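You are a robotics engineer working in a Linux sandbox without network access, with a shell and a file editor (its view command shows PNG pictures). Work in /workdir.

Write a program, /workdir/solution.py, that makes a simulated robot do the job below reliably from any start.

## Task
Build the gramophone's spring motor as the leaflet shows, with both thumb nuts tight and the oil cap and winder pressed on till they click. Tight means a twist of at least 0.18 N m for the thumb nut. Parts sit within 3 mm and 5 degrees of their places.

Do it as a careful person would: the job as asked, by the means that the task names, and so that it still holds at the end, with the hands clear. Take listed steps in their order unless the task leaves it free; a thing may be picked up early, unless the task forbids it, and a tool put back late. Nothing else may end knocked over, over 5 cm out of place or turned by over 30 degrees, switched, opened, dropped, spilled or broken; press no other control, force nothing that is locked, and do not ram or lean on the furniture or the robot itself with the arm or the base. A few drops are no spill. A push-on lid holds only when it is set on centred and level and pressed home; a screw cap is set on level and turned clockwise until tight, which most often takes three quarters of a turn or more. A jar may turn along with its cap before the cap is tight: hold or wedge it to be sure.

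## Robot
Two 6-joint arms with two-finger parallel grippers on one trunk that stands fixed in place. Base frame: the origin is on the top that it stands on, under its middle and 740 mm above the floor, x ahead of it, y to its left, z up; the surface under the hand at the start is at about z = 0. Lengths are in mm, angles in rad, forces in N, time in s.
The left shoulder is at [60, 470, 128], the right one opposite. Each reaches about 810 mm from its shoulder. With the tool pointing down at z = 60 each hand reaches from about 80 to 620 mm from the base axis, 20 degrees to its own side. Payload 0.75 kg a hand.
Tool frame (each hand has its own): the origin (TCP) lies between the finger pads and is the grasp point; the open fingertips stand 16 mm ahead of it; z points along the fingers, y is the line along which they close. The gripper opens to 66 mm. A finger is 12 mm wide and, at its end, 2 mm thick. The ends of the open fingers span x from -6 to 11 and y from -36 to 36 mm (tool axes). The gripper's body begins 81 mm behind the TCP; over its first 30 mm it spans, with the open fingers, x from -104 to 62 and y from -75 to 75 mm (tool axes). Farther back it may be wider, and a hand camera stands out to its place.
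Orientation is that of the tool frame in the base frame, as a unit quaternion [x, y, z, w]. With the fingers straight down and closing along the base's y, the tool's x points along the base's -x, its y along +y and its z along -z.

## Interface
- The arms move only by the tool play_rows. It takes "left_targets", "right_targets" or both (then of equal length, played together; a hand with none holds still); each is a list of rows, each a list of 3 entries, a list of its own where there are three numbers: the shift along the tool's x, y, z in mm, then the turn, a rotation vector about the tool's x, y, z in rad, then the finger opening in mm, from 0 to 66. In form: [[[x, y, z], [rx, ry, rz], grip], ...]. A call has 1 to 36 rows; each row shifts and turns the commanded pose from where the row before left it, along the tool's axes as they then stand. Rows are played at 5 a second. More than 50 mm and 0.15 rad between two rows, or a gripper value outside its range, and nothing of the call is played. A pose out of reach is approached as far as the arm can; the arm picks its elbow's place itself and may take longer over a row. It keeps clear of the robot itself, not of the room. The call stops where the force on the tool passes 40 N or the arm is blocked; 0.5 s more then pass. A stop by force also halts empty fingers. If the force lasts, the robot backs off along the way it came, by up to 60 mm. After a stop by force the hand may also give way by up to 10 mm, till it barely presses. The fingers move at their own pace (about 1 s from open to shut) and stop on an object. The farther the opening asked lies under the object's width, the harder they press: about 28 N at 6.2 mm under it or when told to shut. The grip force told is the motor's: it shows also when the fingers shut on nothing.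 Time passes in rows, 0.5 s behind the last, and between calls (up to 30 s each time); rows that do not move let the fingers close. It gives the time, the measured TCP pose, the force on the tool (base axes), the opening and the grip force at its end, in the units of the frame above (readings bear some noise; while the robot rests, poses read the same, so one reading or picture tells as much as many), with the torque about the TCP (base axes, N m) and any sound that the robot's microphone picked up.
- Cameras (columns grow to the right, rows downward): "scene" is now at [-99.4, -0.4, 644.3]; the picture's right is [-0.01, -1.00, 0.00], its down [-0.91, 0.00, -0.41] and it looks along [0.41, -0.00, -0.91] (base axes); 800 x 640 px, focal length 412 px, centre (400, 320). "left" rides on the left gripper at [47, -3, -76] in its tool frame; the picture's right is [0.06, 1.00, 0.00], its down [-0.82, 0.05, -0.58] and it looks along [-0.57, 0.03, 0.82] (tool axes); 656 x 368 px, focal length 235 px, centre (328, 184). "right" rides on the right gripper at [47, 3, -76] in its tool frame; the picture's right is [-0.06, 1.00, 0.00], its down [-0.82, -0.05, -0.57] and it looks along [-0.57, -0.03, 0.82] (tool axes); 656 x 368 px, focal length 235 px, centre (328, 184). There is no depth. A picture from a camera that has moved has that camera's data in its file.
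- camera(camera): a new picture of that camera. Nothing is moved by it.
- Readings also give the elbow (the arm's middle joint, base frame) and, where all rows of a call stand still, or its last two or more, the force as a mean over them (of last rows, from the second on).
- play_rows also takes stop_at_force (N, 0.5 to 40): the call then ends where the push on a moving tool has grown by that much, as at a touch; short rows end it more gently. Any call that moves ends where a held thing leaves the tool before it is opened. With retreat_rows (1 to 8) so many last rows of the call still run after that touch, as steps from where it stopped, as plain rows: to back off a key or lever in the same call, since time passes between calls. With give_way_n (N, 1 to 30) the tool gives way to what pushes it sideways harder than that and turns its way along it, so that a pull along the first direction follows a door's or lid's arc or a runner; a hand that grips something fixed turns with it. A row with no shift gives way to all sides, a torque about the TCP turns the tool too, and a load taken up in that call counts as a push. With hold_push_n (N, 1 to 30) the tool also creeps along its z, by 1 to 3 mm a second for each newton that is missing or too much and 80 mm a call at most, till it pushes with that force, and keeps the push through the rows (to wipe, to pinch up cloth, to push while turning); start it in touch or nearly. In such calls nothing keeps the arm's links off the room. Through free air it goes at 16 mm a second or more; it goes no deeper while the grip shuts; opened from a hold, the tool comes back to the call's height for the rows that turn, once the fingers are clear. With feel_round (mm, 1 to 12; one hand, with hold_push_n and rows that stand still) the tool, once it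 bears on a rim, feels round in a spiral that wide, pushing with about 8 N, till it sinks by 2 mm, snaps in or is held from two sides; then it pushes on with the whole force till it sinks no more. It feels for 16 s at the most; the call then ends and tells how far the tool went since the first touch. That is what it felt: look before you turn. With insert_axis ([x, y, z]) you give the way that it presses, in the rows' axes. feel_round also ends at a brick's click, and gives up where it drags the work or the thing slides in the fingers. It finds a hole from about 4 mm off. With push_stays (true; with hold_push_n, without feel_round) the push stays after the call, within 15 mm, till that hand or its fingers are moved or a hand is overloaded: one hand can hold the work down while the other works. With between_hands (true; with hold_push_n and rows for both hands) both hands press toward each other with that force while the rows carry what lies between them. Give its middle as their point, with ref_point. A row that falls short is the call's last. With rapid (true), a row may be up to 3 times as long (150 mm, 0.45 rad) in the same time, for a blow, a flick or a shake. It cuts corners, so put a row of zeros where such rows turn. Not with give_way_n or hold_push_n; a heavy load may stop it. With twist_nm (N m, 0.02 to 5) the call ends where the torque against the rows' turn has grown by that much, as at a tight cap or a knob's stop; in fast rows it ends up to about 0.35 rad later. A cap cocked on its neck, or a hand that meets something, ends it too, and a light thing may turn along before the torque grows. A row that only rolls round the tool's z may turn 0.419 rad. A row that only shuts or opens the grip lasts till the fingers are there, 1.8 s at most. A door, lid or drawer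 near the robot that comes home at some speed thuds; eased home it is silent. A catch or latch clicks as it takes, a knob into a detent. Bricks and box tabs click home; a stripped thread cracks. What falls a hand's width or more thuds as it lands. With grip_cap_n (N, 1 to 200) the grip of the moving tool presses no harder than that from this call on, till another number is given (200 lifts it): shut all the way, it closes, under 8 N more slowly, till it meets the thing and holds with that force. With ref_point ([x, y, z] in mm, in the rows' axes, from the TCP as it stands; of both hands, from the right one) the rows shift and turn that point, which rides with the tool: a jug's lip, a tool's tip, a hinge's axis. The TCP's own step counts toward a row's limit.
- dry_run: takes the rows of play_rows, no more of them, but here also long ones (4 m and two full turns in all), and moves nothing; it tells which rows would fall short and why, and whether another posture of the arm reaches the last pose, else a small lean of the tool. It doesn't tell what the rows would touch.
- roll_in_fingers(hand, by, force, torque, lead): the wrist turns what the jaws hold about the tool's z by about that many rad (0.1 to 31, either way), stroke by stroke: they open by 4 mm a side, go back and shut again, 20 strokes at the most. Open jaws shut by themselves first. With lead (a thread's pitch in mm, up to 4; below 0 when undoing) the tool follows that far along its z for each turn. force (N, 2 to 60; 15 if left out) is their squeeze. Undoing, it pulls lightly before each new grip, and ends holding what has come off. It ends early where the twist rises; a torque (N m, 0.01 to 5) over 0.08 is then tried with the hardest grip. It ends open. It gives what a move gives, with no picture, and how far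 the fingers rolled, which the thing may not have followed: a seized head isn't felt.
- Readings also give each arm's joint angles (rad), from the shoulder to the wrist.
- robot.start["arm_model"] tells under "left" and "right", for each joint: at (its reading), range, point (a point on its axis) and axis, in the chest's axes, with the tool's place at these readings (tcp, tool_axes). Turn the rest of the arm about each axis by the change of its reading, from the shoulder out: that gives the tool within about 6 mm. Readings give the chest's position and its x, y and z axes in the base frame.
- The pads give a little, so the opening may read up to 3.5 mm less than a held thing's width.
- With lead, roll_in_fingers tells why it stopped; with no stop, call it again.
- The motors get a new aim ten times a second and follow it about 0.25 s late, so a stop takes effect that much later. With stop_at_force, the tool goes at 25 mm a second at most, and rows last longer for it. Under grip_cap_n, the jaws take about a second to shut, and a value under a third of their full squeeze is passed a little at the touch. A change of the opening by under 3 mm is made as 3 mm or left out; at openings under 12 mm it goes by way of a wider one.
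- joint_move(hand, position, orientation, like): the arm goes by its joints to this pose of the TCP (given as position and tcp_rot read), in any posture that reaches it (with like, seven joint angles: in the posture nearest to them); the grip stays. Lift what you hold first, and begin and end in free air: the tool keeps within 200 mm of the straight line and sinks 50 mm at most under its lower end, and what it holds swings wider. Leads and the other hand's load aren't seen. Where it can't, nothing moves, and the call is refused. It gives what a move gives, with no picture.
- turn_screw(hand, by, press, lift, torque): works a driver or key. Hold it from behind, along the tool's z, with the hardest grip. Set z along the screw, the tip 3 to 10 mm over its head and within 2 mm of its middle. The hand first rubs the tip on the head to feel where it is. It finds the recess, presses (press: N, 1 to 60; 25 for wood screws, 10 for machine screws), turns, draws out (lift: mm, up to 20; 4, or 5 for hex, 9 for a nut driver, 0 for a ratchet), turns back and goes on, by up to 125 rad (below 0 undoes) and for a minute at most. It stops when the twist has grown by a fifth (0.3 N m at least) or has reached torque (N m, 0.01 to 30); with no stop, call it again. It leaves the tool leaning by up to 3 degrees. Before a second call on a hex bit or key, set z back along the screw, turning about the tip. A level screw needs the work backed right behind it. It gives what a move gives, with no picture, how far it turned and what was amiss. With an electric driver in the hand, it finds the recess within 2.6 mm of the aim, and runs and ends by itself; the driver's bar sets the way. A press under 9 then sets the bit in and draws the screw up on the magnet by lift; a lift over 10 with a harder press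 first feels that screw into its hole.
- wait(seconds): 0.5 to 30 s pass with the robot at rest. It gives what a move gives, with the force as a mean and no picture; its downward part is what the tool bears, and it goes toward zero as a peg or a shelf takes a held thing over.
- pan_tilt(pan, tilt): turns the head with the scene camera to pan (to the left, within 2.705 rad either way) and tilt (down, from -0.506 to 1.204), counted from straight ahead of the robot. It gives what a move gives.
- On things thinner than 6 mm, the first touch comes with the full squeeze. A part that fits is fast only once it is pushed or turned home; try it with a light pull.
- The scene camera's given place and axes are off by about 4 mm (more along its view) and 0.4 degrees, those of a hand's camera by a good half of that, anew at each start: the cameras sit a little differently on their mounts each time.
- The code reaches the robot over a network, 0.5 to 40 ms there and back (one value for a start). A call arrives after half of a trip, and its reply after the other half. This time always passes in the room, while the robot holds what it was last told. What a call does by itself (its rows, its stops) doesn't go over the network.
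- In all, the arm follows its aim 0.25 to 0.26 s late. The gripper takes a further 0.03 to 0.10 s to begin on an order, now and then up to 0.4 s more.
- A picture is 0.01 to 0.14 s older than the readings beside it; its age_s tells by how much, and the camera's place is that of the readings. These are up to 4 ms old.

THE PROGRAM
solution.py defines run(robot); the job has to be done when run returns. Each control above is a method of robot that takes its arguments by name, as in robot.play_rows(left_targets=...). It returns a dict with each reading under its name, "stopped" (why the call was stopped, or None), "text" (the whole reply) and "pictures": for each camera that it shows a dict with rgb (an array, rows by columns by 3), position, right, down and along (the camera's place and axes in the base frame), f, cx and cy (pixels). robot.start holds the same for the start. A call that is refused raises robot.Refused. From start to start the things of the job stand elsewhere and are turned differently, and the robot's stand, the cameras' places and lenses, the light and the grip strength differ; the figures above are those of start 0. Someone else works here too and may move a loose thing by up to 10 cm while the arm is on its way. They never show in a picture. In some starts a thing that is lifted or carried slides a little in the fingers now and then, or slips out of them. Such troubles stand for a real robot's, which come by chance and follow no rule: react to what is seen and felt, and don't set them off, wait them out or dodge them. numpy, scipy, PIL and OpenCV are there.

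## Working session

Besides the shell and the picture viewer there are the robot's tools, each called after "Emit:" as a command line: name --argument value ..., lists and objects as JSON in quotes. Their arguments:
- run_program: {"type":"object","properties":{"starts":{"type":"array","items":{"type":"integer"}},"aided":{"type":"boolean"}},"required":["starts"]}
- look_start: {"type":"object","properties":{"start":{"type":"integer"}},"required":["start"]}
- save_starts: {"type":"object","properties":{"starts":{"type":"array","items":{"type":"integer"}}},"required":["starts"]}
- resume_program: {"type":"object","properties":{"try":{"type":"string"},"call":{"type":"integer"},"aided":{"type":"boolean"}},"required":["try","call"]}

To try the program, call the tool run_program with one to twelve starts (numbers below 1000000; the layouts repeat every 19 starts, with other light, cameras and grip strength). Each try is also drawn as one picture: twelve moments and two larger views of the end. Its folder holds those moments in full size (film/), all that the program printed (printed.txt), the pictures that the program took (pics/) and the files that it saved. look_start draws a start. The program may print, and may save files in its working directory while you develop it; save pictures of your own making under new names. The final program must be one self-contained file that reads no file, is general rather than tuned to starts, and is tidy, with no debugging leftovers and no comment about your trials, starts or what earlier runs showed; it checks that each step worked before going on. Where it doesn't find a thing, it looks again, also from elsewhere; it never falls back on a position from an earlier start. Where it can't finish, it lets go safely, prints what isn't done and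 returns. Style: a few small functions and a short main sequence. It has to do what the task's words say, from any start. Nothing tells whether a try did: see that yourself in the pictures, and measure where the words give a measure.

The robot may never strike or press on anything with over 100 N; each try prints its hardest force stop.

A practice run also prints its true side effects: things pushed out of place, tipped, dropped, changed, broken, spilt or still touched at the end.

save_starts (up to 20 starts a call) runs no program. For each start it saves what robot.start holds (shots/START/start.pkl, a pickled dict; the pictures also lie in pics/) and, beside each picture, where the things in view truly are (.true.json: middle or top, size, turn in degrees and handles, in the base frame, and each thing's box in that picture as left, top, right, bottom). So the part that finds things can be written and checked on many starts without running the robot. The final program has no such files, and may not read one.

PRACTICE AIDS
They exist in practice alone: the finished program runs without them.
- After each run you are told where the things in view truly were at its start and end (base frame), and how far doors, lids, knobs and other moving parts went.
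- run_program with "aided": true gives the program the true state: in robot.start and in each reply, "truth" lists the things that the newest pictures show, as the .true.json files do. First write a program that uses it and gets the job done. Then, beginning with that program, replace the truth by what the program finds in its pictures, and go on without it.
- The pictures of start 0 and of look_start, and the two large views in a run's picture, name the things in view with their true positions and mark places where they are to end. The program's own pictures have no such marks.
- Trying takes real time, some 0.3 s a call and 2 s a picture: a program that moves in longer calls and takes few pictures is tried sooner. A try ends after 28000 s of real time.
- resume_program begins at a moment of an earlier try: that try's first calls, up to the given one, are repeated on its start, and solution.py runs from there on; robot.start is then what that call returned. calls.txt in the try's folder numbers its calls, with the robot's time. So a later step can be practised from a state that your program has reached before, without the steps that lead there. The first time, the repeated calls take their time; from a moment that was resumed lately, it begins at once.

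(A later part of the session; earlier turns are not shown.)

```bash
cd /workdir && cat job.py
```

```text
from room import *
from calib import *

# ---------------------------------------------------------------- planning moves

Step = namedtuple("Step", "name post seat")
STEPS = [Step("fibre wheel", 3, 18), Step("spring barrel", 1, 18), Step("ratchet", 1, 43), Step("brass wheel", 2, 18),
         Step("governor", 4, 18), Step("pillar", 0, 18), Step("pillar", 5, 18), Step("motor bridge", 3, 60),
         Step("rubber cushion", 0, 69), Step("rubber cushion", 5, 69), Step("thumb nut", 0, 78), Step("thumb nut", 5, 78),
         Step("winder", 1, 69), Step("turntable hub", 3, 69), Step("oil cap", 4, 69)]

# Where a standing part is taken from above, and a lying one from its side: height on the part, and opening there.
TOP_GRIPS = {"fibre wheel": (30, 15.8), "spring barrel": (19, 53.6), "ratchet": (7, 20.3), "brass wheel": (28, 43.8),
             "governor": (35, 16.6), "pillar": (32, 16.6), "motor bridge": (5, 27.6), "rubber cushion": (6, 16),
             "thumb nut": (6.5, 25), "turntable hub": (6, 28.6), "oil cap": (10, 14.8), "winder": (27, 4.2)}
SIDE_GRIPS = {"winder": (8, 18), "governor": (7, 12.2), "brass wheel": (10, 12.2), "fibre wheel": (8, 43.8), "pillar": (9, 16.6)}
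PAD = np.array([3.5, 0, 12])
PRESS_POINTS = {"winder": 33.5, "oil cap": 17}
LEAST_SCORES = {"rubber cushion": 0.52, "thumb nut": 0.48, "winder": 0.48, "turntable hub": 0.34, "oil cap": 0.36}
NUT_TORQUE, STROKE = 0.29, 5.6
BED_VIEWS = [(0, 60, 190, 0, 0), (-30, 50, 170, -0.7, 0), (0, 75, 150, -1.57, 0), (30, 60, 150, -2.4, 0),
             (0, 20, 135, -1.57, 0), (-20, 200, 100, -1.3, 0), (0, 170, 120, -1.57, 0.5)]
SEARCH_SPOTS = np.array([(x, side * y, 0.0) for x, y in ((300, 70), (110, 70), (300, 270), (110, 270), (500, 330))
                         for side in (1, -1)])
MEETING_PLACES = np.array([(230, 110, 220), (230, 170, 250), (290, 210, 260), (200, 200, 280)])
TRAVEL_HEIGHT = 160
REACH = 555


class NoRoom(Setback):
    """A thing is hemmed in."""


def endwise(hold):
    """Whether the fingers close along the axis of a part that has this pose in the hand."""
    return abs(hold[1, 2]) > 0.8


def grip_of(name, hold):
    """The height on a part at which the fingers take it, and their opening there."""
    if endwise(hold):
        return HEIGHTS[name] / 2, HEIGHTS[name] - 0.5
    height = apply(inv(hold), PAD)[2]
    return min(TOP_GRIPS[name], SIDE_GRIPS.get(name, TOP_GRIPS[name]), key=lambda grip: abs(grip[0] - height))


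def opening_for(name, hold):
    return min(66, grip_of(name, hold)[1] + (26 if name == "rubber cushion" else 23))


def fit_to_mount(hold):
    return hold[2, 2] < -0.99


def fit_to_hand_over(name, hold):
    return grip_of(name, hold) == SIDE_GRIPS.get(name)


def panel(x0, x1, half_y, z0, z1):
    xz = np.linspace([x0, z0], [x1, z1], int(abs(x1 - x0) / 12) + 2)
    return [[x, y, z] for x, z in xz for y in np.linspace(-half_y, half_y, int(half_y / 6) + 2)]


# The gripper's rail, the housing on one side of it, the camera on the other, and the wrist.
HAND_BODY = np.vstack([panel(-42, 34, 75, -77, -77), panel(-42, 34, 75, -115, -115), panel(-80, -42, 27, -77, -77),
                       panel(-106, -80, 27, -95, -77), panel(-106, -42, 27, -140, -140), panel(34, 62, 14, -66, -66),
                       ring(40, -150), ring(50, -240)])


def hand_points(opening):
    """Points on the outside of the gripper, in the tool frame."""
    fingers = [[x, side * (opening / 2 + y), 16 - back] for back in range(0, 90, 6) for side in (1, -1)
               for x in np.linspace(-1 - 0.37 * back, min(9 + 0.2 * back, 22), 3) for y in (0, min(2.5 + 0.45 * back, 28))]
    return np.vstack([fingers, HAND_BODY])


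def skin(name):
    """Points all over the outside of a part."""
    points = CLOUDS[name]
    return np.vstack([points * [s, 1, 1] for s in np.linspace(0, 1, 12 if name == "motor bridge" else 2)])


def clearance(maps, points):
    """By how many of the growing margins the points stay clear of everything."""
    at = cells(points)
    return sum(bool((points[:, 2] > heights[at]).all()) for heights in maps)


def within_reach(arm, tool):
    return norm((apply(tool, -200 * Z) - arm.shoulder)[:2]) < REACH


def ways_to_take(name, T):
    """Height on the part, the hand's yaw and lean, and how far that is from the plainest way, for a part at pose T."""
    if upright(T):
        yaws = heading(T[:3, 0]) + np.arange(0, 6.2, np.pi if name in ("winder", "motor bridge") else np.pi / 12)
        return [(TOP_GRIPS[name][0], yaw, lean, 2 * abs(lean) + 2 * bool(lean))
                for yaw in yaws for lean in (0, 0.25, -0.25, 0.5, -0.5)]
    if not has_heading(name, T):
        return [(SIDE_GRIPS[name][0], yaw, -lean, 1 - lean) for yaw in np.arange(0, 6.2, np.pi / 12) for lean in (0.95, 0.87, 0.78)]
    axis, slope = T[:3, 2], np.arcsin(T[2, 2])
    # A tall part is taken from its foot's side, to leave room for the other hand; a squat one from its top's, to be tipped up.
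    (height, _), side, best_lean = (SIDE_GRIPS[name], 1, 0.2) if name in SIDE_GRIPS else (TOP_GRIPS[name], -1, 0.4)
    ways = [(height, heading(way * axis) + skew, way * (slope + side * lean), 4 * abs(skew) + abs(lean - best_lean) - way)
            for way in (1, -1) for skew in (0, -0.15, 0.15, -0.3, 0.3) for lean in (0, 0.15, 0.3, 0.5)]
    if abs(slope) < 0.1:  # by its other end, or by both, a hemmed-in part can at least be moved into the open
        ways += [(height, heading(axis) + turn + flip, lean, 12 + abs(lean)) for flip in (0, np.pi) for lean in (0, 0.3, -0.3)
                 for height, turn in ((TOP_GRIPS[name][0], 0), (HEIGHTS[name] / 2, np.pi / 2))]
    return ways


def grasps(name, T):
    """Tool poses that take a part at pose T, each with how far it is from the plainest grasp."""
    pad = PAD * [0.4, 1, 1] if name == "thumb nut" else PAD
    for height, yaw, lean, cost in ways_to_take(name, T):
        yield hand_down(apply(T, Z * height), yaw) @ pose(turn=-Y * lean) @ pose(-pad), cost


class Bench:
    """The robot's two arms and what is known of the table before them."""

    def __init__(self, robot):
        self.robot = robot
        self.arms = [Arm(robot, side) for side in ("left", "right")]
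        self.fixed = np.zeros(GRID.shape[:2], np.float32)
        self.levels, self.feet = self.fixed, robot_feet(self.arms)
        self.bed, self.leaflet, self.scene_camera = None, None, None
        self.mounted, self.loose, self.unknown = [], [], []
        self.close_ups, self.glimpses, self.shifted = [], [], []

    def other(self, arm):
        return self.arms[arm is self.arms[0]]

    def snapped(self):
        return any("snap" in arm.sounds for arm in self.arms)

    def obstacles(self, without=None, points=np.zeros((0, 3))):
        """Maps of the height of everything on the table, grown by ever wider margins."""
        things = self.mounted + [thing for thing in self.loose + self.unknown if thing is not without]
        solids = [apply(thing.pose, piece) for thing in things for _, piece in SHAPES[thing.name]]
        heights = height_map(solids + ([] if self.bed is None else bed_solids(self.bed)))
        np.maximum.at(heights, cells(points), points[:, 2])
        heights = np.max([heights, self.fixed, self.levels + 6 * (self.levels == BOARD_TOP)], 0)
        return [cv2.dilate(heights - 5 * (heights == 0), disc(radius)) for radius in (1, 2, 3, 5)]

    def route(self, arm, goals, maps):
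        """A path through free air to the first goal and straight on through the others; None if there is none."""
        last = arm.solve(goals[-1])
        tail = None if last is None else arm.straight(last, goals[-2::-1] if len(goals) > 1 else [])
        if tail is None or not all(arm.elbow_fits(q) for q in tail):
            return None
        start, points = arm.q + arm.zero, hand_points(arm.opening)
        if arm.held:
            points = np.vstack([points, apply(arm.hold, skin(arm.held))])
        halfway = (start + tail[-1]) / 2
        hubs = [arm.solve(hand_down([230, arm.sign * y, z], 0)) for y, z in ((200, 190), (230, 250), (330, 230))]
        detours = [[halfway - [0, lift, 0, 0, 0, 0]] for lift in (0, 0.08)] + [[np.r_[q[:5], halfway[5]]] for q in hubs]
        for detour in detours:
            stations = [start, *detour, tail[-1]]
            path = [start] + [q for a, b in zip(stations, stations[1:]) for q in arm.sweep(a, b)[1:]]
            clear = all(clearance(maps[-1:], apply(arm.chain(q)[0], points) - 8 * Z)
                        and (arm.elbow_fits(q) or not arm.elbow_fits(start)) for q in path[2:-2])
            if clear and arm.allows(path + tail[-2::-1]):
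                return path
        return None

    def approach(self, arm, tool):
        """The pose at travelling height from which the tool comes down to a pose."""
        high = at_height(tool, max(tool[2, 3], TRAVEL_HEIGHT))
        outward = (apply(high, -200 * Z) - arm.shoulder) * [1, 1, 0]
        nearest = 300 - arm.elbow_room / max(0.1, -arm.sign * unit(outward)[1])
        return moved(high, unit(outward) * np.clip(norm(outward), nearest, 540) - outward)

    def go(self, arm, *goals, maps=None):
        """Travels to the first goal if the arm can also go on from there through the others."""
        high = self.approach(arm, goals[0])
        path = self.route(arm, [high, *goals], maps or self.obstacles())
        if path is None:
            return False
        arm.follow(path)
        arm.sync(arm.aim)
        arm.move(goals[0])
        return True

    def rise(self, arm, back=0):
        """Draws the hand back and up to travelling height. Once it is there, it goes on only where it can."""
        clear = moved(arm.pose, -arm.pose[:3, 2] * back) if not arm.held else moved(arm.pose, Z * back)
        for goal, step in (clear, 15), (self.approach(arm, clear), 30):
            if arm.pose[2, 3] < TRAVEL_HEIGHT - 10 or arm.straight(arm.q + arm.zero, [goal]):
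                arm.move(goal, step)

    def park(self, arm):
        """Takes an arm to its resting place, with narrower margins if it starts from a tight spot."""
        goal = hand_down([270, arm.sign * 440, 190], 0)
        if norm(gap(arm.pose, goal)[:3]) > 25 and not any(self.go(arm, goal, maps=self.obstacles()[:n]) for n in (4, 2, 1)):
            raise Setback("no way to the arm's resting place")

    def overview(self):
        """The scene camera's picture with both arms out of the way."""
        for arm in self.arms:
            self.park(arm)
        reply = self.robot.camera(camera="scene")
        self.truth = reply.get("truth")  #dev
        picture = reply["pictures"]["scene"]
        view = View(picture, camera_pose(picture) if self.scene_camera is None else self.scene_camera)
        view.maps = evidence(view)
        self.leaflet = find_leaflet(view)[1]
        self.fixed = fixtures(self.feet, self.leaflet)
        return view

    def missing(self):
        """The small parts that are still to be mounted."""
        return [step.name for step in STEPS[len(self.mounted):] if step.name in SMALL_PARTS]

    def solids(self):
        """The large things and the mounted parts, which aren't to be mistaken for loose ones."""
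        rests = [apply(thing.pose, block("wood", 108, 25, -thing.pose[2, 3], 9)[1])
                 for thing in self.loose if thing.name == "motor bridge"]
        mounted = [apply(thing.pose, CLOUDS[thing.name]) for thing in self.mounted]
        return self.feet + [apply(self.leaflet, LEAFLET)] + bed_solids(self.bed) + rests + mounted

    def fit_bed(self, view, spread, start=None):
        """The bed's pose by its edges, and the share of them found."""
        free = view.free.copy()
        for thing in self.mounted:
            view.hide(silhouette(view, apply(thing.pose, CLOUDS[thing.name]))[:, 0])
        bed, _, found = fit(view, self.bed if start is None else start, bed_outline, spread)
        view.free = free
        return bed, found

    def follow_bed(self, view):
        """Keeps up with the bed if it has been shifted."""
        level = [10, 10, 0.01, 1e-4, 1e-4, 0.1]
        bed, found = self.fit_bed(view, level)
        if found < 0.6:
            bed, found = self.fit_bed(view, level, find_bed(view)[1])
        if found > 0.6 and norm(twist_of(inv(bed) @ self.bed) * [1, 1, 0, 0, 0, 100]) > 3:
            note('BED MOVED', gap(self.bed, bed), found)  #dev
            self.mounted = [thing._replace(pose=bed @ inv(self.bed) @ thing.pose) for thing in self.mounted]
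            self.bed = bed

    def spot_parts(self, view):
        return sightings(view, self.fixed, self.levels, self.solids(), sorted(set(self.missing())))

    def survey(self):
        """Takes stock of the loose parts. What a hand's camera has seen of a spot counts before the scene camera's view."""
        view = self.overview()
        self.follow_bed(view)
        self.levels = ledges(view, self.fixed, self.bed)
        bridges = [thing for thing in self.mounted if thing.name == "motor bridge"]
        for bridge in bridges:
            self.levels[footprint(apply(bridge.pose, CLOUDS[bridge.name]))] = BRIDGE_TOP
        self.loose = [] if bridges else find_bridge(view, self.fixed, self.levels) or self.glimpses
        found = self.spot_parts(view)
        parts, self.unknown = share_out(self.close_ups + found, self.missing())
        self.loose += parts
        if self.truth:  #dev
            off = self.feet[0].mean(0) * [1, 1, 0]  #dev
            err = lambda t: min([norm((middle(i.name, i.pose) - t['centre'] - off)[:2]) for i in self.loose + self.mounted if i.name == t['name']] + [999])  #dev
            note('survey', len(found), [(t['name'], t['centre'], t['tilt'], int(err(t))) for t in self.truth if t['name'] in TOP_GRIPS and err(t) > 15], [(t.name, t.pose[:2, 3].round()) for t in self.unknown])  #dev

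    def search_bridge(self, view, name):
        """Takes note of a part that has missed its post, if a close picture shows it lying on the bridge."""
        spots = [spot for spot in apply(self.bed, np.linspace([0, -100, 75], [0, 100, 75], 11))
                 if self.levels[cells(spot)] == BRIDGE_TOP]
        found = [Thing(name, T, score) for spot in spots for tilt in [0] + TILTS.get(name, [])
                 for score, T in [locate(view, name, view.pixels(spot), 14, BRIDGE_TOP, tilt)]]
        taken = [thing for thing in self.mounted if thing.pose[2, 3] > BRIDGE_TOP - 2]
        found = [thing for thing in found if all(distance(thing, other) > 12 for other in taken)]
        for stray in sorted(found, key=lambda thing: -thing.score)[:1]:
            note('stray', stray.name, stray.score, stray.pose[:3, 3], stray.pose[2, 2])  #dev
            if stray.score > 0.52:
                pixel = view.pixels(middle(name, stray.pose))
                self.close_ups.insert(0, identify(view, pixel, 8, self.levels, sorted(set(self.missing())), doubt=0.02))

    def parallax(self, a, b):
        """How far apart two things appear to the scene camera, in mm."""
        a, b = middle(a.name, a.pose), middle(b.name, b.pose)
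< truncated lines 279-596 >
...r(arm, post, 0)[1, 0]):
        if bench.go(arm, over(arm, post, POSTS[step.post, 2] + 14), over(arm, post, step.seat)):
            return post
    raise Setback("there is no way to the post")


def sight_post(bench, view, step, post):
    """The pose of a post's foot as a hand's camera has it."""
    bed, found = bench.fit_bed(view, [4, 4, 3, 0.01, 0.01, 0.02])
    shift = apply(bed, POSTS[step.post]) - apply(bench.bed, POSTS[step.post])
    note('bed', found, shift, np.degrees(gap(bench.bed, bed)[5]))  #dev
    if found < 0.5:
        raise Setback("the motor bed isn't where it was seen")
    return moved(post, shift * [1, 1, 0], Z * gap(bench.bed, bed)[5])


def line_up(bench, arm, step):
    """Carries the held part over its post and sights both. Gives the poses of the post's foot and of the part in the hand."""
    post = go_over(bench, arm, step)
    check_hold(arm)
    view = arm.look()
    score, T = relocate(view, step.name, arm.pose @ arm.hold, 8)
    note('in hand', score, twist_of(inv(arm.pose) @ T @ inv(arm.hold)) * [1, 1, 1, 57, 57, 57], true_hold(arm))  #dev
    seen = inv(arm.pose) @ T if score > (0.3 if step.name == "motor bridge" else 0.4) else arm.hold
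    if step.name == "rubber cushion" and (score < 0.43 or not -3 < gap(arm.hold, seen)[0] < 2.4):
        raise Setback("it has shifted in the fingers")
    # A small part's slide along the fingers looks the same as one across them, so it is met halfway.
    arm.hold = seen if step.name == "motor bridge" else moved(arm.hold, X * gap(arm.hold, seen)[0] / 2)
    view.hide(silhouette(view, apply(T, CLOUDS[step.name]))[:, 0])
    return sight_post(bench, view, step, post), seen


def revisit(bench, arm, step):
    """Brings an empty hand back over a step's post. Gives the pose of the post's foot."""
    arm.hold = inv(hand_down(Z * TOP_GRIPS[step.name][0], 0) @ pose(-PAD))
    arm.grip = opening_for(step.name, arm.hold)
    post = go_over(bench, arm, step)
    return sight_post(bench, arm.look(), step, post)


def on_axis(arm, post):
    return norm(gap(post, arm.pose @ arm.hold)[:2]) < 7


def feel_way(arm, post):
    """Has a part that is held up on its post feel round for the way down."""
    arm.push(4, 0.4, feel_round=5)
    arm.sync()
    check_hold(arm)
    if not on_axis(arm, post):
        raise Setback(f"the {arm.held} slid off its post")


def check_in_hand(arm, seen):
    """Checks that the held part hasn't been pushed aside or tipped in the fingers since it was seen there."""
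    score, T = relocate(arm.look(), arm.held, arm.pose @ arm.hold, 8)
    note('on axis', arm.held, score, (inv(arm.pose) @ T - seen)[:2, 3], true_hold(arm))  #dev
    if score > 0.45 and norm(gap(seen, inv(arm.pose) @ T)[:2]) > (1.3 if arm.held == "rubber cushion" else 3.5):
        arm.hold = moved(arm.hold, X * gap(arm.hold, inv(arm.pose) @ T)[0])
        raise Setback(f"the {arm.held} was pushed aside by its post")


def thread(arm, post, top):
    """Gets the post's tip into the held part's hole."""
    depth = 3 if arm.held == "thumb nut" else 6
    for _ in range(2):
        arm.move(over(arm, post, top + 4), step=5)
        arm.settle(over(arm, post, top + 4), arm.hold[:3, 3])
        where('near', arm, post)  #dev
        arm.sink(height_of(arm) - top + 9)
        where('sunk', arm, post)  #dev
        if height_of(arm) > top - max(depth, 5):
            feel_way(arm, post)
            where('felt', arm, post)  #dev
        if height_of(arm) < top - depth:
            return
    raise Setback(f"the {arm.held} doesn't go onto its post")


def lower(arm, post, seat):
    """Lowers the held part along its post in stages, feeling for the way where it is held up."""
    for _ in range(6):
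        goal = max(height_of(arm) - 25, seat - 3)
        arm.move(over(arm, post, goal), step=8)
        where('lowered', arm, post)  #dev
        if height_of(arm) > goal + 7:
            arm.sync()
            feel_way(arm, post)
        elif goal < seat:
            break
    arm.sync()


def press(bench, arm, forces):
    """Presses down harder and harder until something snaps."""
    for force in forces:
        if not bench.snapped():
            arm.push(force, 2.4)
    arm.sync()


def put_on(bench, arm, step):
    """Puts the held part on its post and lets go of it. Gives the pose of the post's foot."""
    post, seen = line_up(bench, arm, step)
    thread(arm, post, POSTS[step.post, 2])
    check_in_hand(arm, seen)
    try:
        if step.name != "thumb nut":
            lower(arm, post, step.seat)
        if step.name in PRESS_POINTS:
            press(bench, arm, (14, 22, 30))
    except Setback:
        if on_axis(arm, post):
            let_go(bench, arm)
        raise
    let_go(bench, arm)
    return post


def on_post(view, step, post):
    """Whether a close picture shows a step's part on its post."""
    seat = moved(post, Z * step.seat)
    score, T = refine(view, step.name, match(view, step.name, seat, 5)[1])
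    note('mounted', step.name, score, gap(seat, T)[:2], [(t['centre'], t['tilt']) for t in PICS[-1]['truth'] or [] if t['name'] == step.name and norm(t['centre'] - seat[:3, 3]) < 60])  #dev
    return score > LEAST_SCORES.get(step.name, 0.22) and norm(gap(seat, T)[:2]) < 7


def regrip(arm, post, height, force):
    """Winds the open hand back and takes the nut anew, with the wrist's axis on the post and the fingertips at a height."""
    width = TOP_GRIPS["thumb nut"][1]
    arm.set_grip(width + 10)
    arm.roll(arm.sign * arm.aim[5] - STROKE / 2)
    tool = hand_down(apply(post, Z * (height + 16)), yaw_of(arm.pose))
    if arm.pose[2, 3] > tool[2, 3] + 10:
        arm.move(moved(tool, Z * 22))
        arm.settle(moved(tool, Z * 22), PAD * Z, lateral=1.5, vertical=4)
        arm.move(tool, step=8)
    arm.settle(tool, PAD * Z, lateral=0.8, vertical=2)
    arm.set_grip(0, force)
    if abs(arm.opening - width) > 2.5:
        raise Setback("the fingers didn't get the thumb nut")


def tighten(arm, post, seat):
    """Runs a nut down its thread with a light grip, then draws it tight in small steps with a firm one."""
    torques = [0]
    for stroke in range(14):
        regrip(arm, post, seat + max(3, 5 - stroke), 12)
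        if not arm.roll(STROKE, twist_nm=0.08):
            note('   free', arm.torque)  #dev
            continue
        regrip(arm, post, seat + 3, 200)
        width = arm.opening
        for _ in range(10):
            arm.roll(0.09)
            torques.append(arm.torque)
            if np.mean(sorted(torques)[-2:]) > NUT_TORQUE:
                note('   twist', stroke, torques, arm.opening, gap(post, arm.pose)[:3])  #dev
                return
            if arm.opening < width - 0.7:  # the fingers are rolling off the nut
                break
    raise Setback("it doesn't get tight")


def press_with_tips(bench, arm, step, post):
    """Presses a part home with the tips of the shut fingers."""
    tip = hand_down(apply(post, Z * (step.seat + PRESS_POINTS[step.name])), yaw_of(arm.pose)) @ pose([-4, 0, -16])
    arm.set_grip(0)
    arm.move(moved(tip, Z * 14), step=10)
    arm.settle(moved(tip, Z * 8), PAD)
    press(bench, arm, (5, 20, 30))
    if not bench.snapped():
        raise Setback("it doesn't click")


def make_fast(bench, arm, step, post):
    """Tightens a nut, or presses on what hasn't clicked yet."""
    if step.name == "thumb nut":
        tighten(arm, post, step.seat)
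        let_go(bench, arm)
    elif step.name in PRESS_POINTS and not bench.snapped():
        press_with_tips(bench, arm, step, post)
        bench.rise(arm, 30)


# ---------------------------------------------------------------- the job

def calibrate(bench):
    """Calibrates both arms and their cameras by looking at the bed from many sides."""
    calibration = Calibration(bench.arms, bench.bed)
    for arm in bench.arms:
        nearer = 0.6 * max(0, -arm.sign * bench.bed[1, 3])
        for x, y, z, yaw, pitch in BED_VIEWS:
            place = bench.bed[:3, 3] + [x, arm.sign * (y + nearer), z]
            if bench.go(arm, hand_down(place, arm.sign * yaw) @ pose(turn=-Y * pitch)):
                calibration.add(arm)
                bench.rise(arm)
        bench.park(arm)
    calibration.polish()
    calibration.polish()
    note('calib', [calibration.count(a) for a in bench.arms], np.std(calibration.misses(calibration.x)), twist_of(calibration.bed) * [1, 1, 1, 57, 57, 57])  #dev
    if min(calibration.count(arm) for arm in bench.arms) < 4:
        raise Setback("the hands' cameras can't make out the motor bed")
    return calibration.bed


def prepare(bench):
    """Finds the bed, and calibrates both arms and all three cameras by it."""
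    for arm in bench.arms:
        arm.sync()
        bench.park(arm)
        arm.find_fingers()
    view = bench.overview()
    view.camera = true_camera(view, bench.arms)
    for arm in bench.arms:
        arm.elbow_room = table_edge(view, arm.sign) - abs(arm.shoulder[1]) - 55
    bench.bed = find_bed(view)[1]
    seen, _ = bench.fit_bed(view, [5, 5, 2, 0.002, 0.002, 0.01])
    bench.bed = calibrate(bench)
    correction = bench.bed @ inv(seen)
    bench.scene_camera, bench.feet = correction @ view.camera, [apply(correction, foot) for foot in bench.feet]
    note('scene', gap(seen, bench.bed) * [1, 1, 1, 57, 57, 57])  #dev


def peer_at(bench, spot):
    """Has the nearer hand's camera take stock of the parts around a spot on the table."""
    for arm in sorted(bench.arms, key=lambda arm: norm(spot - arm.shoulder)):
        for yaw in heading(spot - arm.shoulder) + np.array([0, 0.8, -0.8, 1.6, -1.6]):
            tool = hand_down(spot + Z * 170, yaw) @ pose(turn=Y * 0.25)
            if bench.go(arm, moved(tool, pose(turn=Z * yaw)[:3, 0] * -40)):
                view = arm.look()
                view.maps = evidence(view)
                found = [ranked for ranked in bench.spot_parts(view) if ranked[0].score > 0.42]
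                note('peer', spot, [(r[0].name, r[0].pose[:3, 3].round(), round(r[0].score, 2)) for r in found], [t['centre'] for t in PICS[-1]['truth'] or [] if t['name'] == STEPS[len(bench.mounted)].name])  #dev
                bench.close_ups = found + bench.close_ups
                bench.glimpses = [t for t in find_bridge(view, bench.fixed, bench.levels) if t.score > 0.45]
                bench.park(arm)
                return [thing.name for thing in [ranked[0] for ranked in found] + bench.glimpses]
    return []


def find(bench, step):
    """The loose part for a step; None if it is hidden. What the scene camera doesn't show, the hands' cameras search for."""
    def candidates():
        bench.survey()
        return [thing for thing in bench.loose if thing.name == step.name and thing.score > 0.33]

    def preference(thing):
        """First one that lies in the way on the bridge, then one that is seen clearly, then one on the post's side."""
        return thing.pose[2, 3] > BRIDGE_TOP - 2, thing.pose[1, 3] * np.sign(POSTS[step.post, 1]) + 2000 * min(thing.score, 0.5)

    things = candidates()
    if not things:
        doubtful = [thing.pose[:3, 3] * [1, 1, 0] for thing in bench.unknown + bench.loose if 0.25 < thing.score < 0.5]
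        any(step.name in peer_at(bench, spot) for spot in doubtful[:3] + list(SEARCH_SPOTS))
        things = candidates()
    return max(things, key=preference, default=None)


def move_away(bench, things):
    """Sets the first of the things that a hand can get at down elsewhere."""
    for thing in things:
        try:
            arm = pick_up(bench, thing, bench.arms, [])
        except NoRoom:
            continue
        bench.shifted.append(thing.name)
        return set_aside(bench, arm, bench.arms, avoid=thing.pose[:3, 3])
    bench.close_ups, bench.shifted = [], []
    raise Setback("it can't be seen or got at")


def fetch(bench, step, failed):
    """Gets a step's part into a hand that can mount it and gives that arm; None if this took it only a stage further."""
    thing, takers = find(bench, step), bench.arms_for(step)
    others = [other for other in bench.loose if other is not thing and other.name in SMALL_PARTS and other.score > 0.33]
    if thing is None:
        others = [other for other in others if other.name not in bench.shifted]
        return move_away(bench, sorted(others, key=lambda other: -np.prod(np.ptp(CLOUDS[other.name], axis=0))))
    try:
        arm = pick_up(bench, thing, takers, failed)
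    except NoRoom:
        note('NO ROOM', thing.name, thing.pose[:3, 3], thing.score)  #dev
        if thing.score < 0.5 and thing.name in SMALL_PARTS and not bench.seen_close(thing):
            bench.rule_out(thing)
            peer_at(bench, thing.pose[:3, 3] * [1, 1, 0])
            return None
        return move_away(bench, sorted((o for o in others if distance(o, thing) < 130), key=lambda o: distance(o, thing)))
    if fit_to_hand_over(arm.held, arm.hold):
        arm = hand_over(bench, arm, takers)
    if arm in takers and fit_to_mount(arm.hold):
        return arm
    return set_aside(bench, arm, takers)


def carry_out(bench, step):
    """Fetches a step's part, mounts it and makes it fast. After a setback it takes stock and goes on from there."""
    failed, mounter, trouble = [], None, None
    for arm in bench.arms:
        arm.sounds = ""
    for _ in range(20):
        try:
            if trouble:
                empty_hands(bench)
            if mounter:
                bench.survey()
                post = revisit(bench, mounter, step)
            else:
                mounter = fetch(bench, step, failed)
                if not mounter:
                    continue
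                post = put_on(bench, mounter, step)
            view = mounter.look()
            if not on_post(view, step, post):
                bench.search_bridge(view, step.name)
                mounter = None
                raise Setback("it isn't on its post")
            make_fast(bench, mounter, step, post)
            bench.mounted.append(Thing(step.name, moved(post, Z * step.seat), 1))
            return
        except Setback as setback:
            note('SETBACK', setback)  #dev
            print(f"Setback with the {step.name}: {setback}")
            trouble = setback
    raise Setback(f"{step.name} on post {step.post + 1}: {trouble or 'it never got into the right hand'}")


def withdraw(bench):
    """Sets down whatever is still held and takes both hands clear."""
    try:
        empty_hands(bench)
    except (Setback, bench.robot.Refused) as trouble:
        print("The hands aren't at rest:", trouble)


def run(robot):
    bench = Bench(robot)
    try:
        prepare(bench)
        for step in STEPS:
            carry_out(bench, step)
        print("The spring motor is built.")
    except (Setback, robot.Refused) as trouble:
        print("Stopped:", trouble)
        print("Not done:", ", ".join(f"{step.name} on post {step.post + 1}" for step in STEPS[len(bench.mounted):]))
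    withdraw(bench)
```

```bash
cd /workdir && sed -n 275,600p job.py
```

```text
    def parallax(self, a, b):
        """How far apart two things appear to the scene camera, in mm."""
        a, b = middle(a.name, a.pose), middle(b.name, b.pose)
        return norm(np.cross(b - a, unit(a - self.scene_camera[:3, 3])))

    def seen_close(self, thing):
        return any(distance(ranked[0], thing) < 16 for ranked in self.close_ups)

    def forget(self, thing):
        self.loose, self.glimpses = [other for other in self.loose if other is not thing], []
        self.close_ups = [ranked for ranked in self.close_ups if distance(ranked[0], thing) > 16]

    def rule_out(self, thing):
        """Notes that there is no part where one seemed to be."""
        self.forget(thing)
        self.close_ups.insert(0, [Thing(name, thing.pose, 0) for name in SMALL_PARTS])

    def seat(self, step, yaw, z):
        """The pose of a step's part on its post, with its underside at height z."""
        return self.bed @ pose([0, 0 if step.name == "motor bridge" else POSTS[step.post, 1], z], Z * yaw)

    def arms_for(self, step):
        return [arm for arm in self.arms if within_reach(arm, hand_down(self.seat(step, 0, 0)[:3, 3], 0))]


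# ---------------------------------------------------------------- taking and setting down

def room_for(thing, tool, maps):
    points = hand_points(opening_for(thing.name, inv(tool) @ thing.pose))
    return clearance(maps, np.vstack([apply(tool, points - Z * back) for back in (0, 35, 70)]))


def ranked_grasps(thing, arms, takers, maps, failed=()):
    """The grasps that clear everything, the best first: roomy, plain, in sight, and by an arm that suits the step."""
    ranked = []
    for tool, cost in grasps(thing.name, thing.pose):
        room = room_for(thing, tool, maps)
        for arm in arms if room else ():
            q = arm.solve(tool @ pose(-Z * 70)) if within_reach(arm, tool) else None
            if q is not None and arm.elbow_fits(q):
                sight_line = np.linspace(middle(thing.name, thing.pose), apply(tool, arm.mount[:3, 3]), 25)[3:]
                hidden = 3 - min(clearance(maps, sight_line), 3)
                wrong_arm = (arm in takers) != upright(thing.pose)
                tried = sum(norm(gap(tool, other)[3:]) < 0.6 for other in failed)
                faults = [4, 1.5, 0.5, 0][room - 1] + hidden + 2 * wrong_arm + 2 * tried + 0.3 * abs(q[5]) + abs(q[3])
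                ranked.append((cost + faults, arm, tool))
    return [(arm, tool) for _, arm, tool in sorted(ranked, key=lambda option: option[0])]


def reach_for(bench, thing, arms, takers, failed=(), others=np.zeros((0, 3))):
    """Brings the best placed hand to a little way off its grasp. Gives the arm and the grasp."""
    maps, everything = bench.obstacles(thing, others), bench.obstacles(None, others)
    for arm, tool in ranked_grasps(thing, arms, takers, maps, failed)[:60]:
        if not holds(bench.other(arm)):
            bench.park(bench.other(arm))
        arm.grip = opening_for(thing.name, inv(tool) @ thing.pose)
        if bench.go(arm, tool @ pose(-Z * 70), tool, maps=everything):
            note('reach', thing.name, arm.side, thing.pose[:3, 3], 'yaw', np.degrees(yaw_of(tool)), 'lean', np.degrees(np.arccos(-tool[2, 2])), 'room', room_for(thing, tool, maps))  #dev
            return arm, tool
    raise NoRoom(f"neither hand can get at the {thing.name}")


def inspect(bench, arm, thing):
    """Makes sure by the hand's camera what a thing is and how it lies, and where its neighbours are."""
    def likelihood(other):
        """A match counts for less if it is far from the earlier sighting, or stands where that one lay."""
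        return other.score - min(0.015 * bench.parallax(thing, other), 0.12) - 0.09 * (upright(other.pose) > upright(thing.pose))

    view = arm.look()
    bench.forget(thing)
    for i, other in enumerate(bench.loose):
        if distance(other, thing) < 80:
            score, T = match(view, other.name, other.pose, 8)
            bench.loose[i] = other._replace(pose=T) if score > 0.45 else other
    if thing.name in SMALL_PARTS:
        pixel, names = view.pixels(middle(thing.name, thing.pose)), sorted(set(bench.missing()))
        ranked = identify(view, pixel, 16, bench.levels, names, doubt=0.04)
        if ranked[0].score > 0.36:
            bench.close_ups.insert(0, ranked)
        else:
            bench.rule_out(thing)
    else:
        ways = [relocate(view, thing.name, turned(thing.name, thing.pose, a), 12) for a in (0, np.pi)]
        ranked = [Thing(thing.name, T, score) for score, T in sorted(ways, key=lambda way: -way[0])]
    seen = max((other for other in ranked if other.name == thing.name), key=likelihood)
    note('inspect', thing.name, gap(thing.pose, seen.pose) * [1, 1, 1, 57, 57, 57], [f"{t.name[:7]}{'' if upright(t.pose) else '~'}{t.pose[2, 3]:.0f}:{t.score:.2f}" for t in ranked[:4]])  #dev
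    if seen.score < max(0.36, 0.85 * ranked[0].score):
        raise Setback(f"the {thing.name} isn't where it was seen")
    bench.loose.append(seen)
    return seen


def sight(arm, thing, reach):
    """The thing's pose as the hand's camera sees it now."""
    view = arm.look()
    score, T = relocate(view, thing.name, thing.pose, reach)
    note('sight', score, gap(thing.pose, T)[[0, 1, 2, 5]] * [1, 1, 1, 57])  #dev
    if score < (0.13 if norm(gap(thing.pose, T)[:2]) < 3 else 0.27):
        raise Setback(f"the {thing.name} isn't where it was seen")
    return thing._replace(pose=T)


def following(tool, old, new):
    """The tool's pose moved along with the thing that it is to take."""
    if has_heading(old.name, old.pose):
        return new.pose @ inv(old.pose) @ tool
    return moved(tool, gap(old.pose, new.pose)[:3])


def feel_table(arm):
    """How much higher than reckoned the table lies under the fingertips."""
    arm.push(3, 1.6)
    height = apply(arm.pose, np.vstack(finger_points(arm.opening)))[:, 2].min()
    note('table at', height)  #dev
    arm.sync()
    return height


def close_on(arm, thing, tool):
    """From a little way off: homes in on the thing, shuts the fingers and checks the width that they hold."""
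    arm.move(tool @ pose(-Z * 32), step=15)
    seen = sight(arm, thing, 8)
    tool, thing = following(tool, thing, seen), seen
    arm.settle(tool @ pose(-Z * 32), PAD, lateral=2, vertical=5)
    low = apply(tool, PAD)[2] < 9
    arm.move(moved(tool, Z * 4 * low), step=10)
    if low:
        lift = feel_table(arm)
        if abs(lift) > 6:
            raise Setback(f"the fingers met something beside the {thing.name}")
        tool = moved(tool, Z * lift)
    soft = thing.name == "rubber cushion"
    for _ in range(4):
        arm.settle(tool, PAD, lateral=0.8 if soft else 1.0, vertical=1.2)
        seen = sight(arm, thing, 6)
        tool, thing = following(tool, thing, seen), seen
        if norm(gap(arm.pose, tool)[:2]) < (1.2 if soft else 2):
            break
    hold = inv(arm.pose) @ thing.pose
    height, width = grip_of(thing.name, hold)
    arm.set_grip(0, 18 if soft else 200)
    note('closed', arm.opening, arm.reply[arm.side + '_finger_force'], width, hold[:3, 3])  #dev
    if abs(arm.opening - width) > (4 if soft else 2):
        arm.set_grip(opening_for(thing.name, hold))
        raise Setback(f"the fingers didn't get the {thing.name}")
    arm.held, arm.hold, arm.width = thing.name, squared(hold, height, thing), arm.opening
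    arm.rest = resting(thing.name, np.zeros(3), tilt_to_set_down(thing, arm.hold), 0)


def tilt_to_set_down(thing, hold):
    """The tilt in degrees at which a part was found; for a squat one on its side, one from which it falls on its foot."""
    if upright(thing.pose):
        return 0
    if thing.name in SIDE_GRIPS or endwise(hold):
        return np.degrees(np.arccos(thing.pose[2, 2]))
    return np.degrees(np.arccos(-hold[2, 2])) - 40


def squared(hold, height, thing):
    """A part's pose in the hand once the fingers have centred it and set its axis square to them."""
    if endwise(hold):
        return moved(hold, -Y * apply(hold, Z * height)[1])
    axis, point = unit(hold[:3, 2] * [1, 0, 1]), apply(hold, Z * height) * [1, 0, 1]
    across = np.cross(Y, axis) if upright(thing.pose) else Y
    across = across * np.sign(across @ hold[:3, 0] or 1)
    T = pose(point - axis * height)
    T[:3, :3] = np.c_[across, np.cross(axis, across), axis]
    return T


def pick_up(bench, thing, takers, failed):
    """Takes a thing from the table, planning anew if it doesn't lie as it seemed to. Gives the arm that holds it."""
    for _ in range(4):
        arm, planned = reach_for(bench, thing, bench.arms, takers, failed)
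        before, thing = thing, inspect(bench, arm, thing)
        tool = following(planned, before, thing)
        alike = thing.pose[:3, 2] @ before.pose[:3, 2] > 0.96 and norm(gap(tool, planned)[3:]) < 0.3
        if alike and room_for(thing, tool, bench.obstacles(thing)):
            bench.forget(thing)
            failed.append(tool)
            close_on(arm, thing, tool)
            failed.pop()
            bench.rise(arm, 40)
            check_hold(arm)
            return arm
        bench.rise(arm)
    raise Setback(f"the {thing.name} doesn't look the same from two sides")


def holds(arm):
    return bool(arm.held and abs(arm.opening - arm.width) < 2.5)


def check_hold(arm):
    if not holds(arm):
        raise Setback(f"the {arm.held} slipped out of the fingers")


def let_go(bench, arm):
    arm.held = None
    arm.set_grip(arm.opening + 16)
    bench.rise(arm, 30)


def present(bench, giver):
    """Holds a part that was taken lying upright before the other hand, if possible where there is room to back off."""
    maps, backed_off = bench.obstacles(), hand_points(giver.opening) - Z * 60
    tools = [pose(place, Z * (heading(place - giver.shoulder) + skew - heading(giver.hold[2, :2]))) @ inv(giver.hold)
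             for place in MEETING_PLACES * [1, -giver.sign, 1] for skew in giver.sign * np.array([0.35, -0.35, 0, 0.7, -0.7])]
    for tool in sorted(tools, key=lambda tool: not clearance(maps, apply(tool, backed_off))):
        if bench.go(giver, tool, tool @ pose(-Z * 60)):
            giver.settle(tool, lateral=5, vertical=5)
            giver.sync()
            return check_hold(giver)
    raise Setback("the hands can't meet")


def hand_over(bench, giver, takers):
    """Has the other hand take a part that was taken lying from above. Gives that hand's arm."""
    taker = bench.other(giver)
    bench.park(taker)
    present(bench, giver)
    fingers = np.vstack([hand_points(giver.opening) + shift for shift in (0, 2 * X, 3 * Z)])
    thing = Thing(giver.held, giver.pose @ giver.hold, 1)
    _, tool = reach_for(bench, thing, [taker], takers, others=apply(giver.pose, fingers))
    giver.sync()
    check_hold(giver)
    note('giver', (giver.pose @ giver.hold)[:3, 3] - thing.pose[:3, 3])  #dev
    seen = sight(taker, thing._replace(pose=giver.pose @ giver.hold), 15)
    close_on(taker, seen, following(tool, thing, seen))
    giver.read(taker.reply); note('giver', (giver.pose @ giver.hold)[:3, 3] - thing.pose[:3, 3], true_hold(taker))  #dev
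    giver.held = None
    giver.set_grip(giver.opening + 20)
    giver.move(giver.pose @ pose(-Z * 60), step=15)
    bench.park(giver)
    check_hold(taker)
    return taker


def resting_places(bench, arm, takers, avoid):
    """Poses in which the held part can be set down on the table for one of the takers, the best first."""
    maps, hand = bench.obstacles(), hand_points(min(66, arm.opening + 16))
    free = cv2.distanceTransform(np.uint8(maps[0] < 0), cv2.DIST_L2, 5) * CELL
    spots = [spot for spot in GRID[::5, ::5].reshape(-1, 3) if 100 < spot[0] < 350 and abs(spot[1]) < 300
             and norm(spot - avoid) > 80 and any(within_reach(taker, hand_down(spot, 0)) for taker in takers)]
    spots.sort(key=lambda spot: (norm(spot - bench.bed[:3, 3]) + abs(spot[1])) / 15 - min(free[cells(spot)], 45))
    for spot in spots:
        for turn in (0, 0.5, -0.5, 1, -1, 1.3, -1.3, 1.57, -1.57, 1.9, -1.9, 2.3, -2.3):
            T = pose(spot, Z * (heading(spot - arm.shoulder) + turn - yaw_of(arm.rest @ inv(arm.hold)))) @ arm.rest
            tool = T @ inv(arm.hold)
            if within_reach(arm, tool) and clearance(maps, apply(T, skin(arm.held))) > 3 and clearance(maps, apply(tool, hand)) > 2:
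                settled = T if arm.held in SIDE_GRIPS or upright(T) else pose(spot)
                for _, later in ranked_grasps(Thing(arm.held, settled, 1), takers, takers, maps)[:1]:
                    if fit_to_mount(inv(later) @ settled) or fit_to_hand_over(arm.held, inv(later) @ settled):
                        yield T


def set_aside(bench, arm, takers, avoid=np.zeros(3)):
    """Sets the held part down on the table, where one of the takers can get it."""
    for T in resting_places(bench, arm, takers, avoid):
        thing, tool = Thing(arm.held, T, 1), T @ inv(arm.hold)
        if bench.go(arm, moved(tool, Z * 25), tool):
            note('set aside', arm.held, T[:3, 3])  #dev
            check_hold(arm)
            arm.settle(moved(tool, Z * 12), lateral=4, vertical=4)
            arm.move(moved(tool, -Z * 5), step=4)
            note('   down', (arm.pose @ arm.hold)[:3, 3], arm.force)  #dev
            arm.sync()
            bench.forget(thing)
            bench.loose.append(thing)
            return let_go(bench, arm)
    raise Setback(f"there is no room to set the {arm.held} down")


def empty_hand(bench, arm):
    """Brings a hand to rest with nothing left in it."""
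    arm.sync()
    if holds(arm):
        bench.rise(arm, 30)
        set_aside(bench, arm, bench.arms)
    else:
        arm.held = None
        arm.set_grip(max(arm.grip, arm.opening + 12))
        hemmed_in = arm.pose[2, 3] < TRAVEL_HEIGHT - 10 or norm(gap(arm.pose, bench.other(arm).pose)[:3]) < 70
        bench.rise(arm, 30 * hemmed_in)
    bench.park(arm)


def empty_hands(bench):
    """Brings both hands to rest: an empty one first, unless the other is in its way."""
    first, second = sorted(bench.arms, key=holds)
    try:
        empty_hand(bench, first)
    except Setback:
        empty_hand(bench, second)
        empty_hand(bench, first)
    else:
        empty_hand(bench, second)


# ---------------------------------------------------------------- mounting

def true_hold(arm):  #dev
    m = middle(arm.held, arm.pose @ arm.hold)  #dev
    ts = [t for t in PICS[-1]['truth'] or [] if t['name'] == arm.held]  #dev
    return min([(np.round(t['centre'] - m).tolist(), t['tilt']) for t in ts], key=lambda e: norm(e[0]), default=None)  #dev
def where(tag, arm, post):  #dev
    note(tag, gap(post, arm.pose @ arm.hold) * [1, 1, 1, 57, 57, 57], 'F', arm.force, arm.opening)  #dev
def over(arm, post, z):
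    """The tool's pose that has the held part on the axis of a post, with its underside at height z."""
    return moved(post, Z * z) @ inv(arm.hold)


def height_of(arm):
    return (arm.pose @ arm.hold)[2, 3]


def go_over(bench, arm, step):
    """Brings the hand over a step's post, fingers across the row. Gives the pose of the post's foot."""
    yaws = [np.pi / 2] if step.name == "motor bridge" else [np.pi / 2, -np.pi / 2]
    for post in sorted((bench.seat(step, yaw, 0) for yaw in yaws), key=lambda post: -arm.sign * over(arm, post, 0)[1, 0]):
        if bench.go(arm, over(arm, post, POSTS[step.post, 2] + 14), over(arm, post, step.seat)):
            return post
    raise Setback("there is no way to the post")
```

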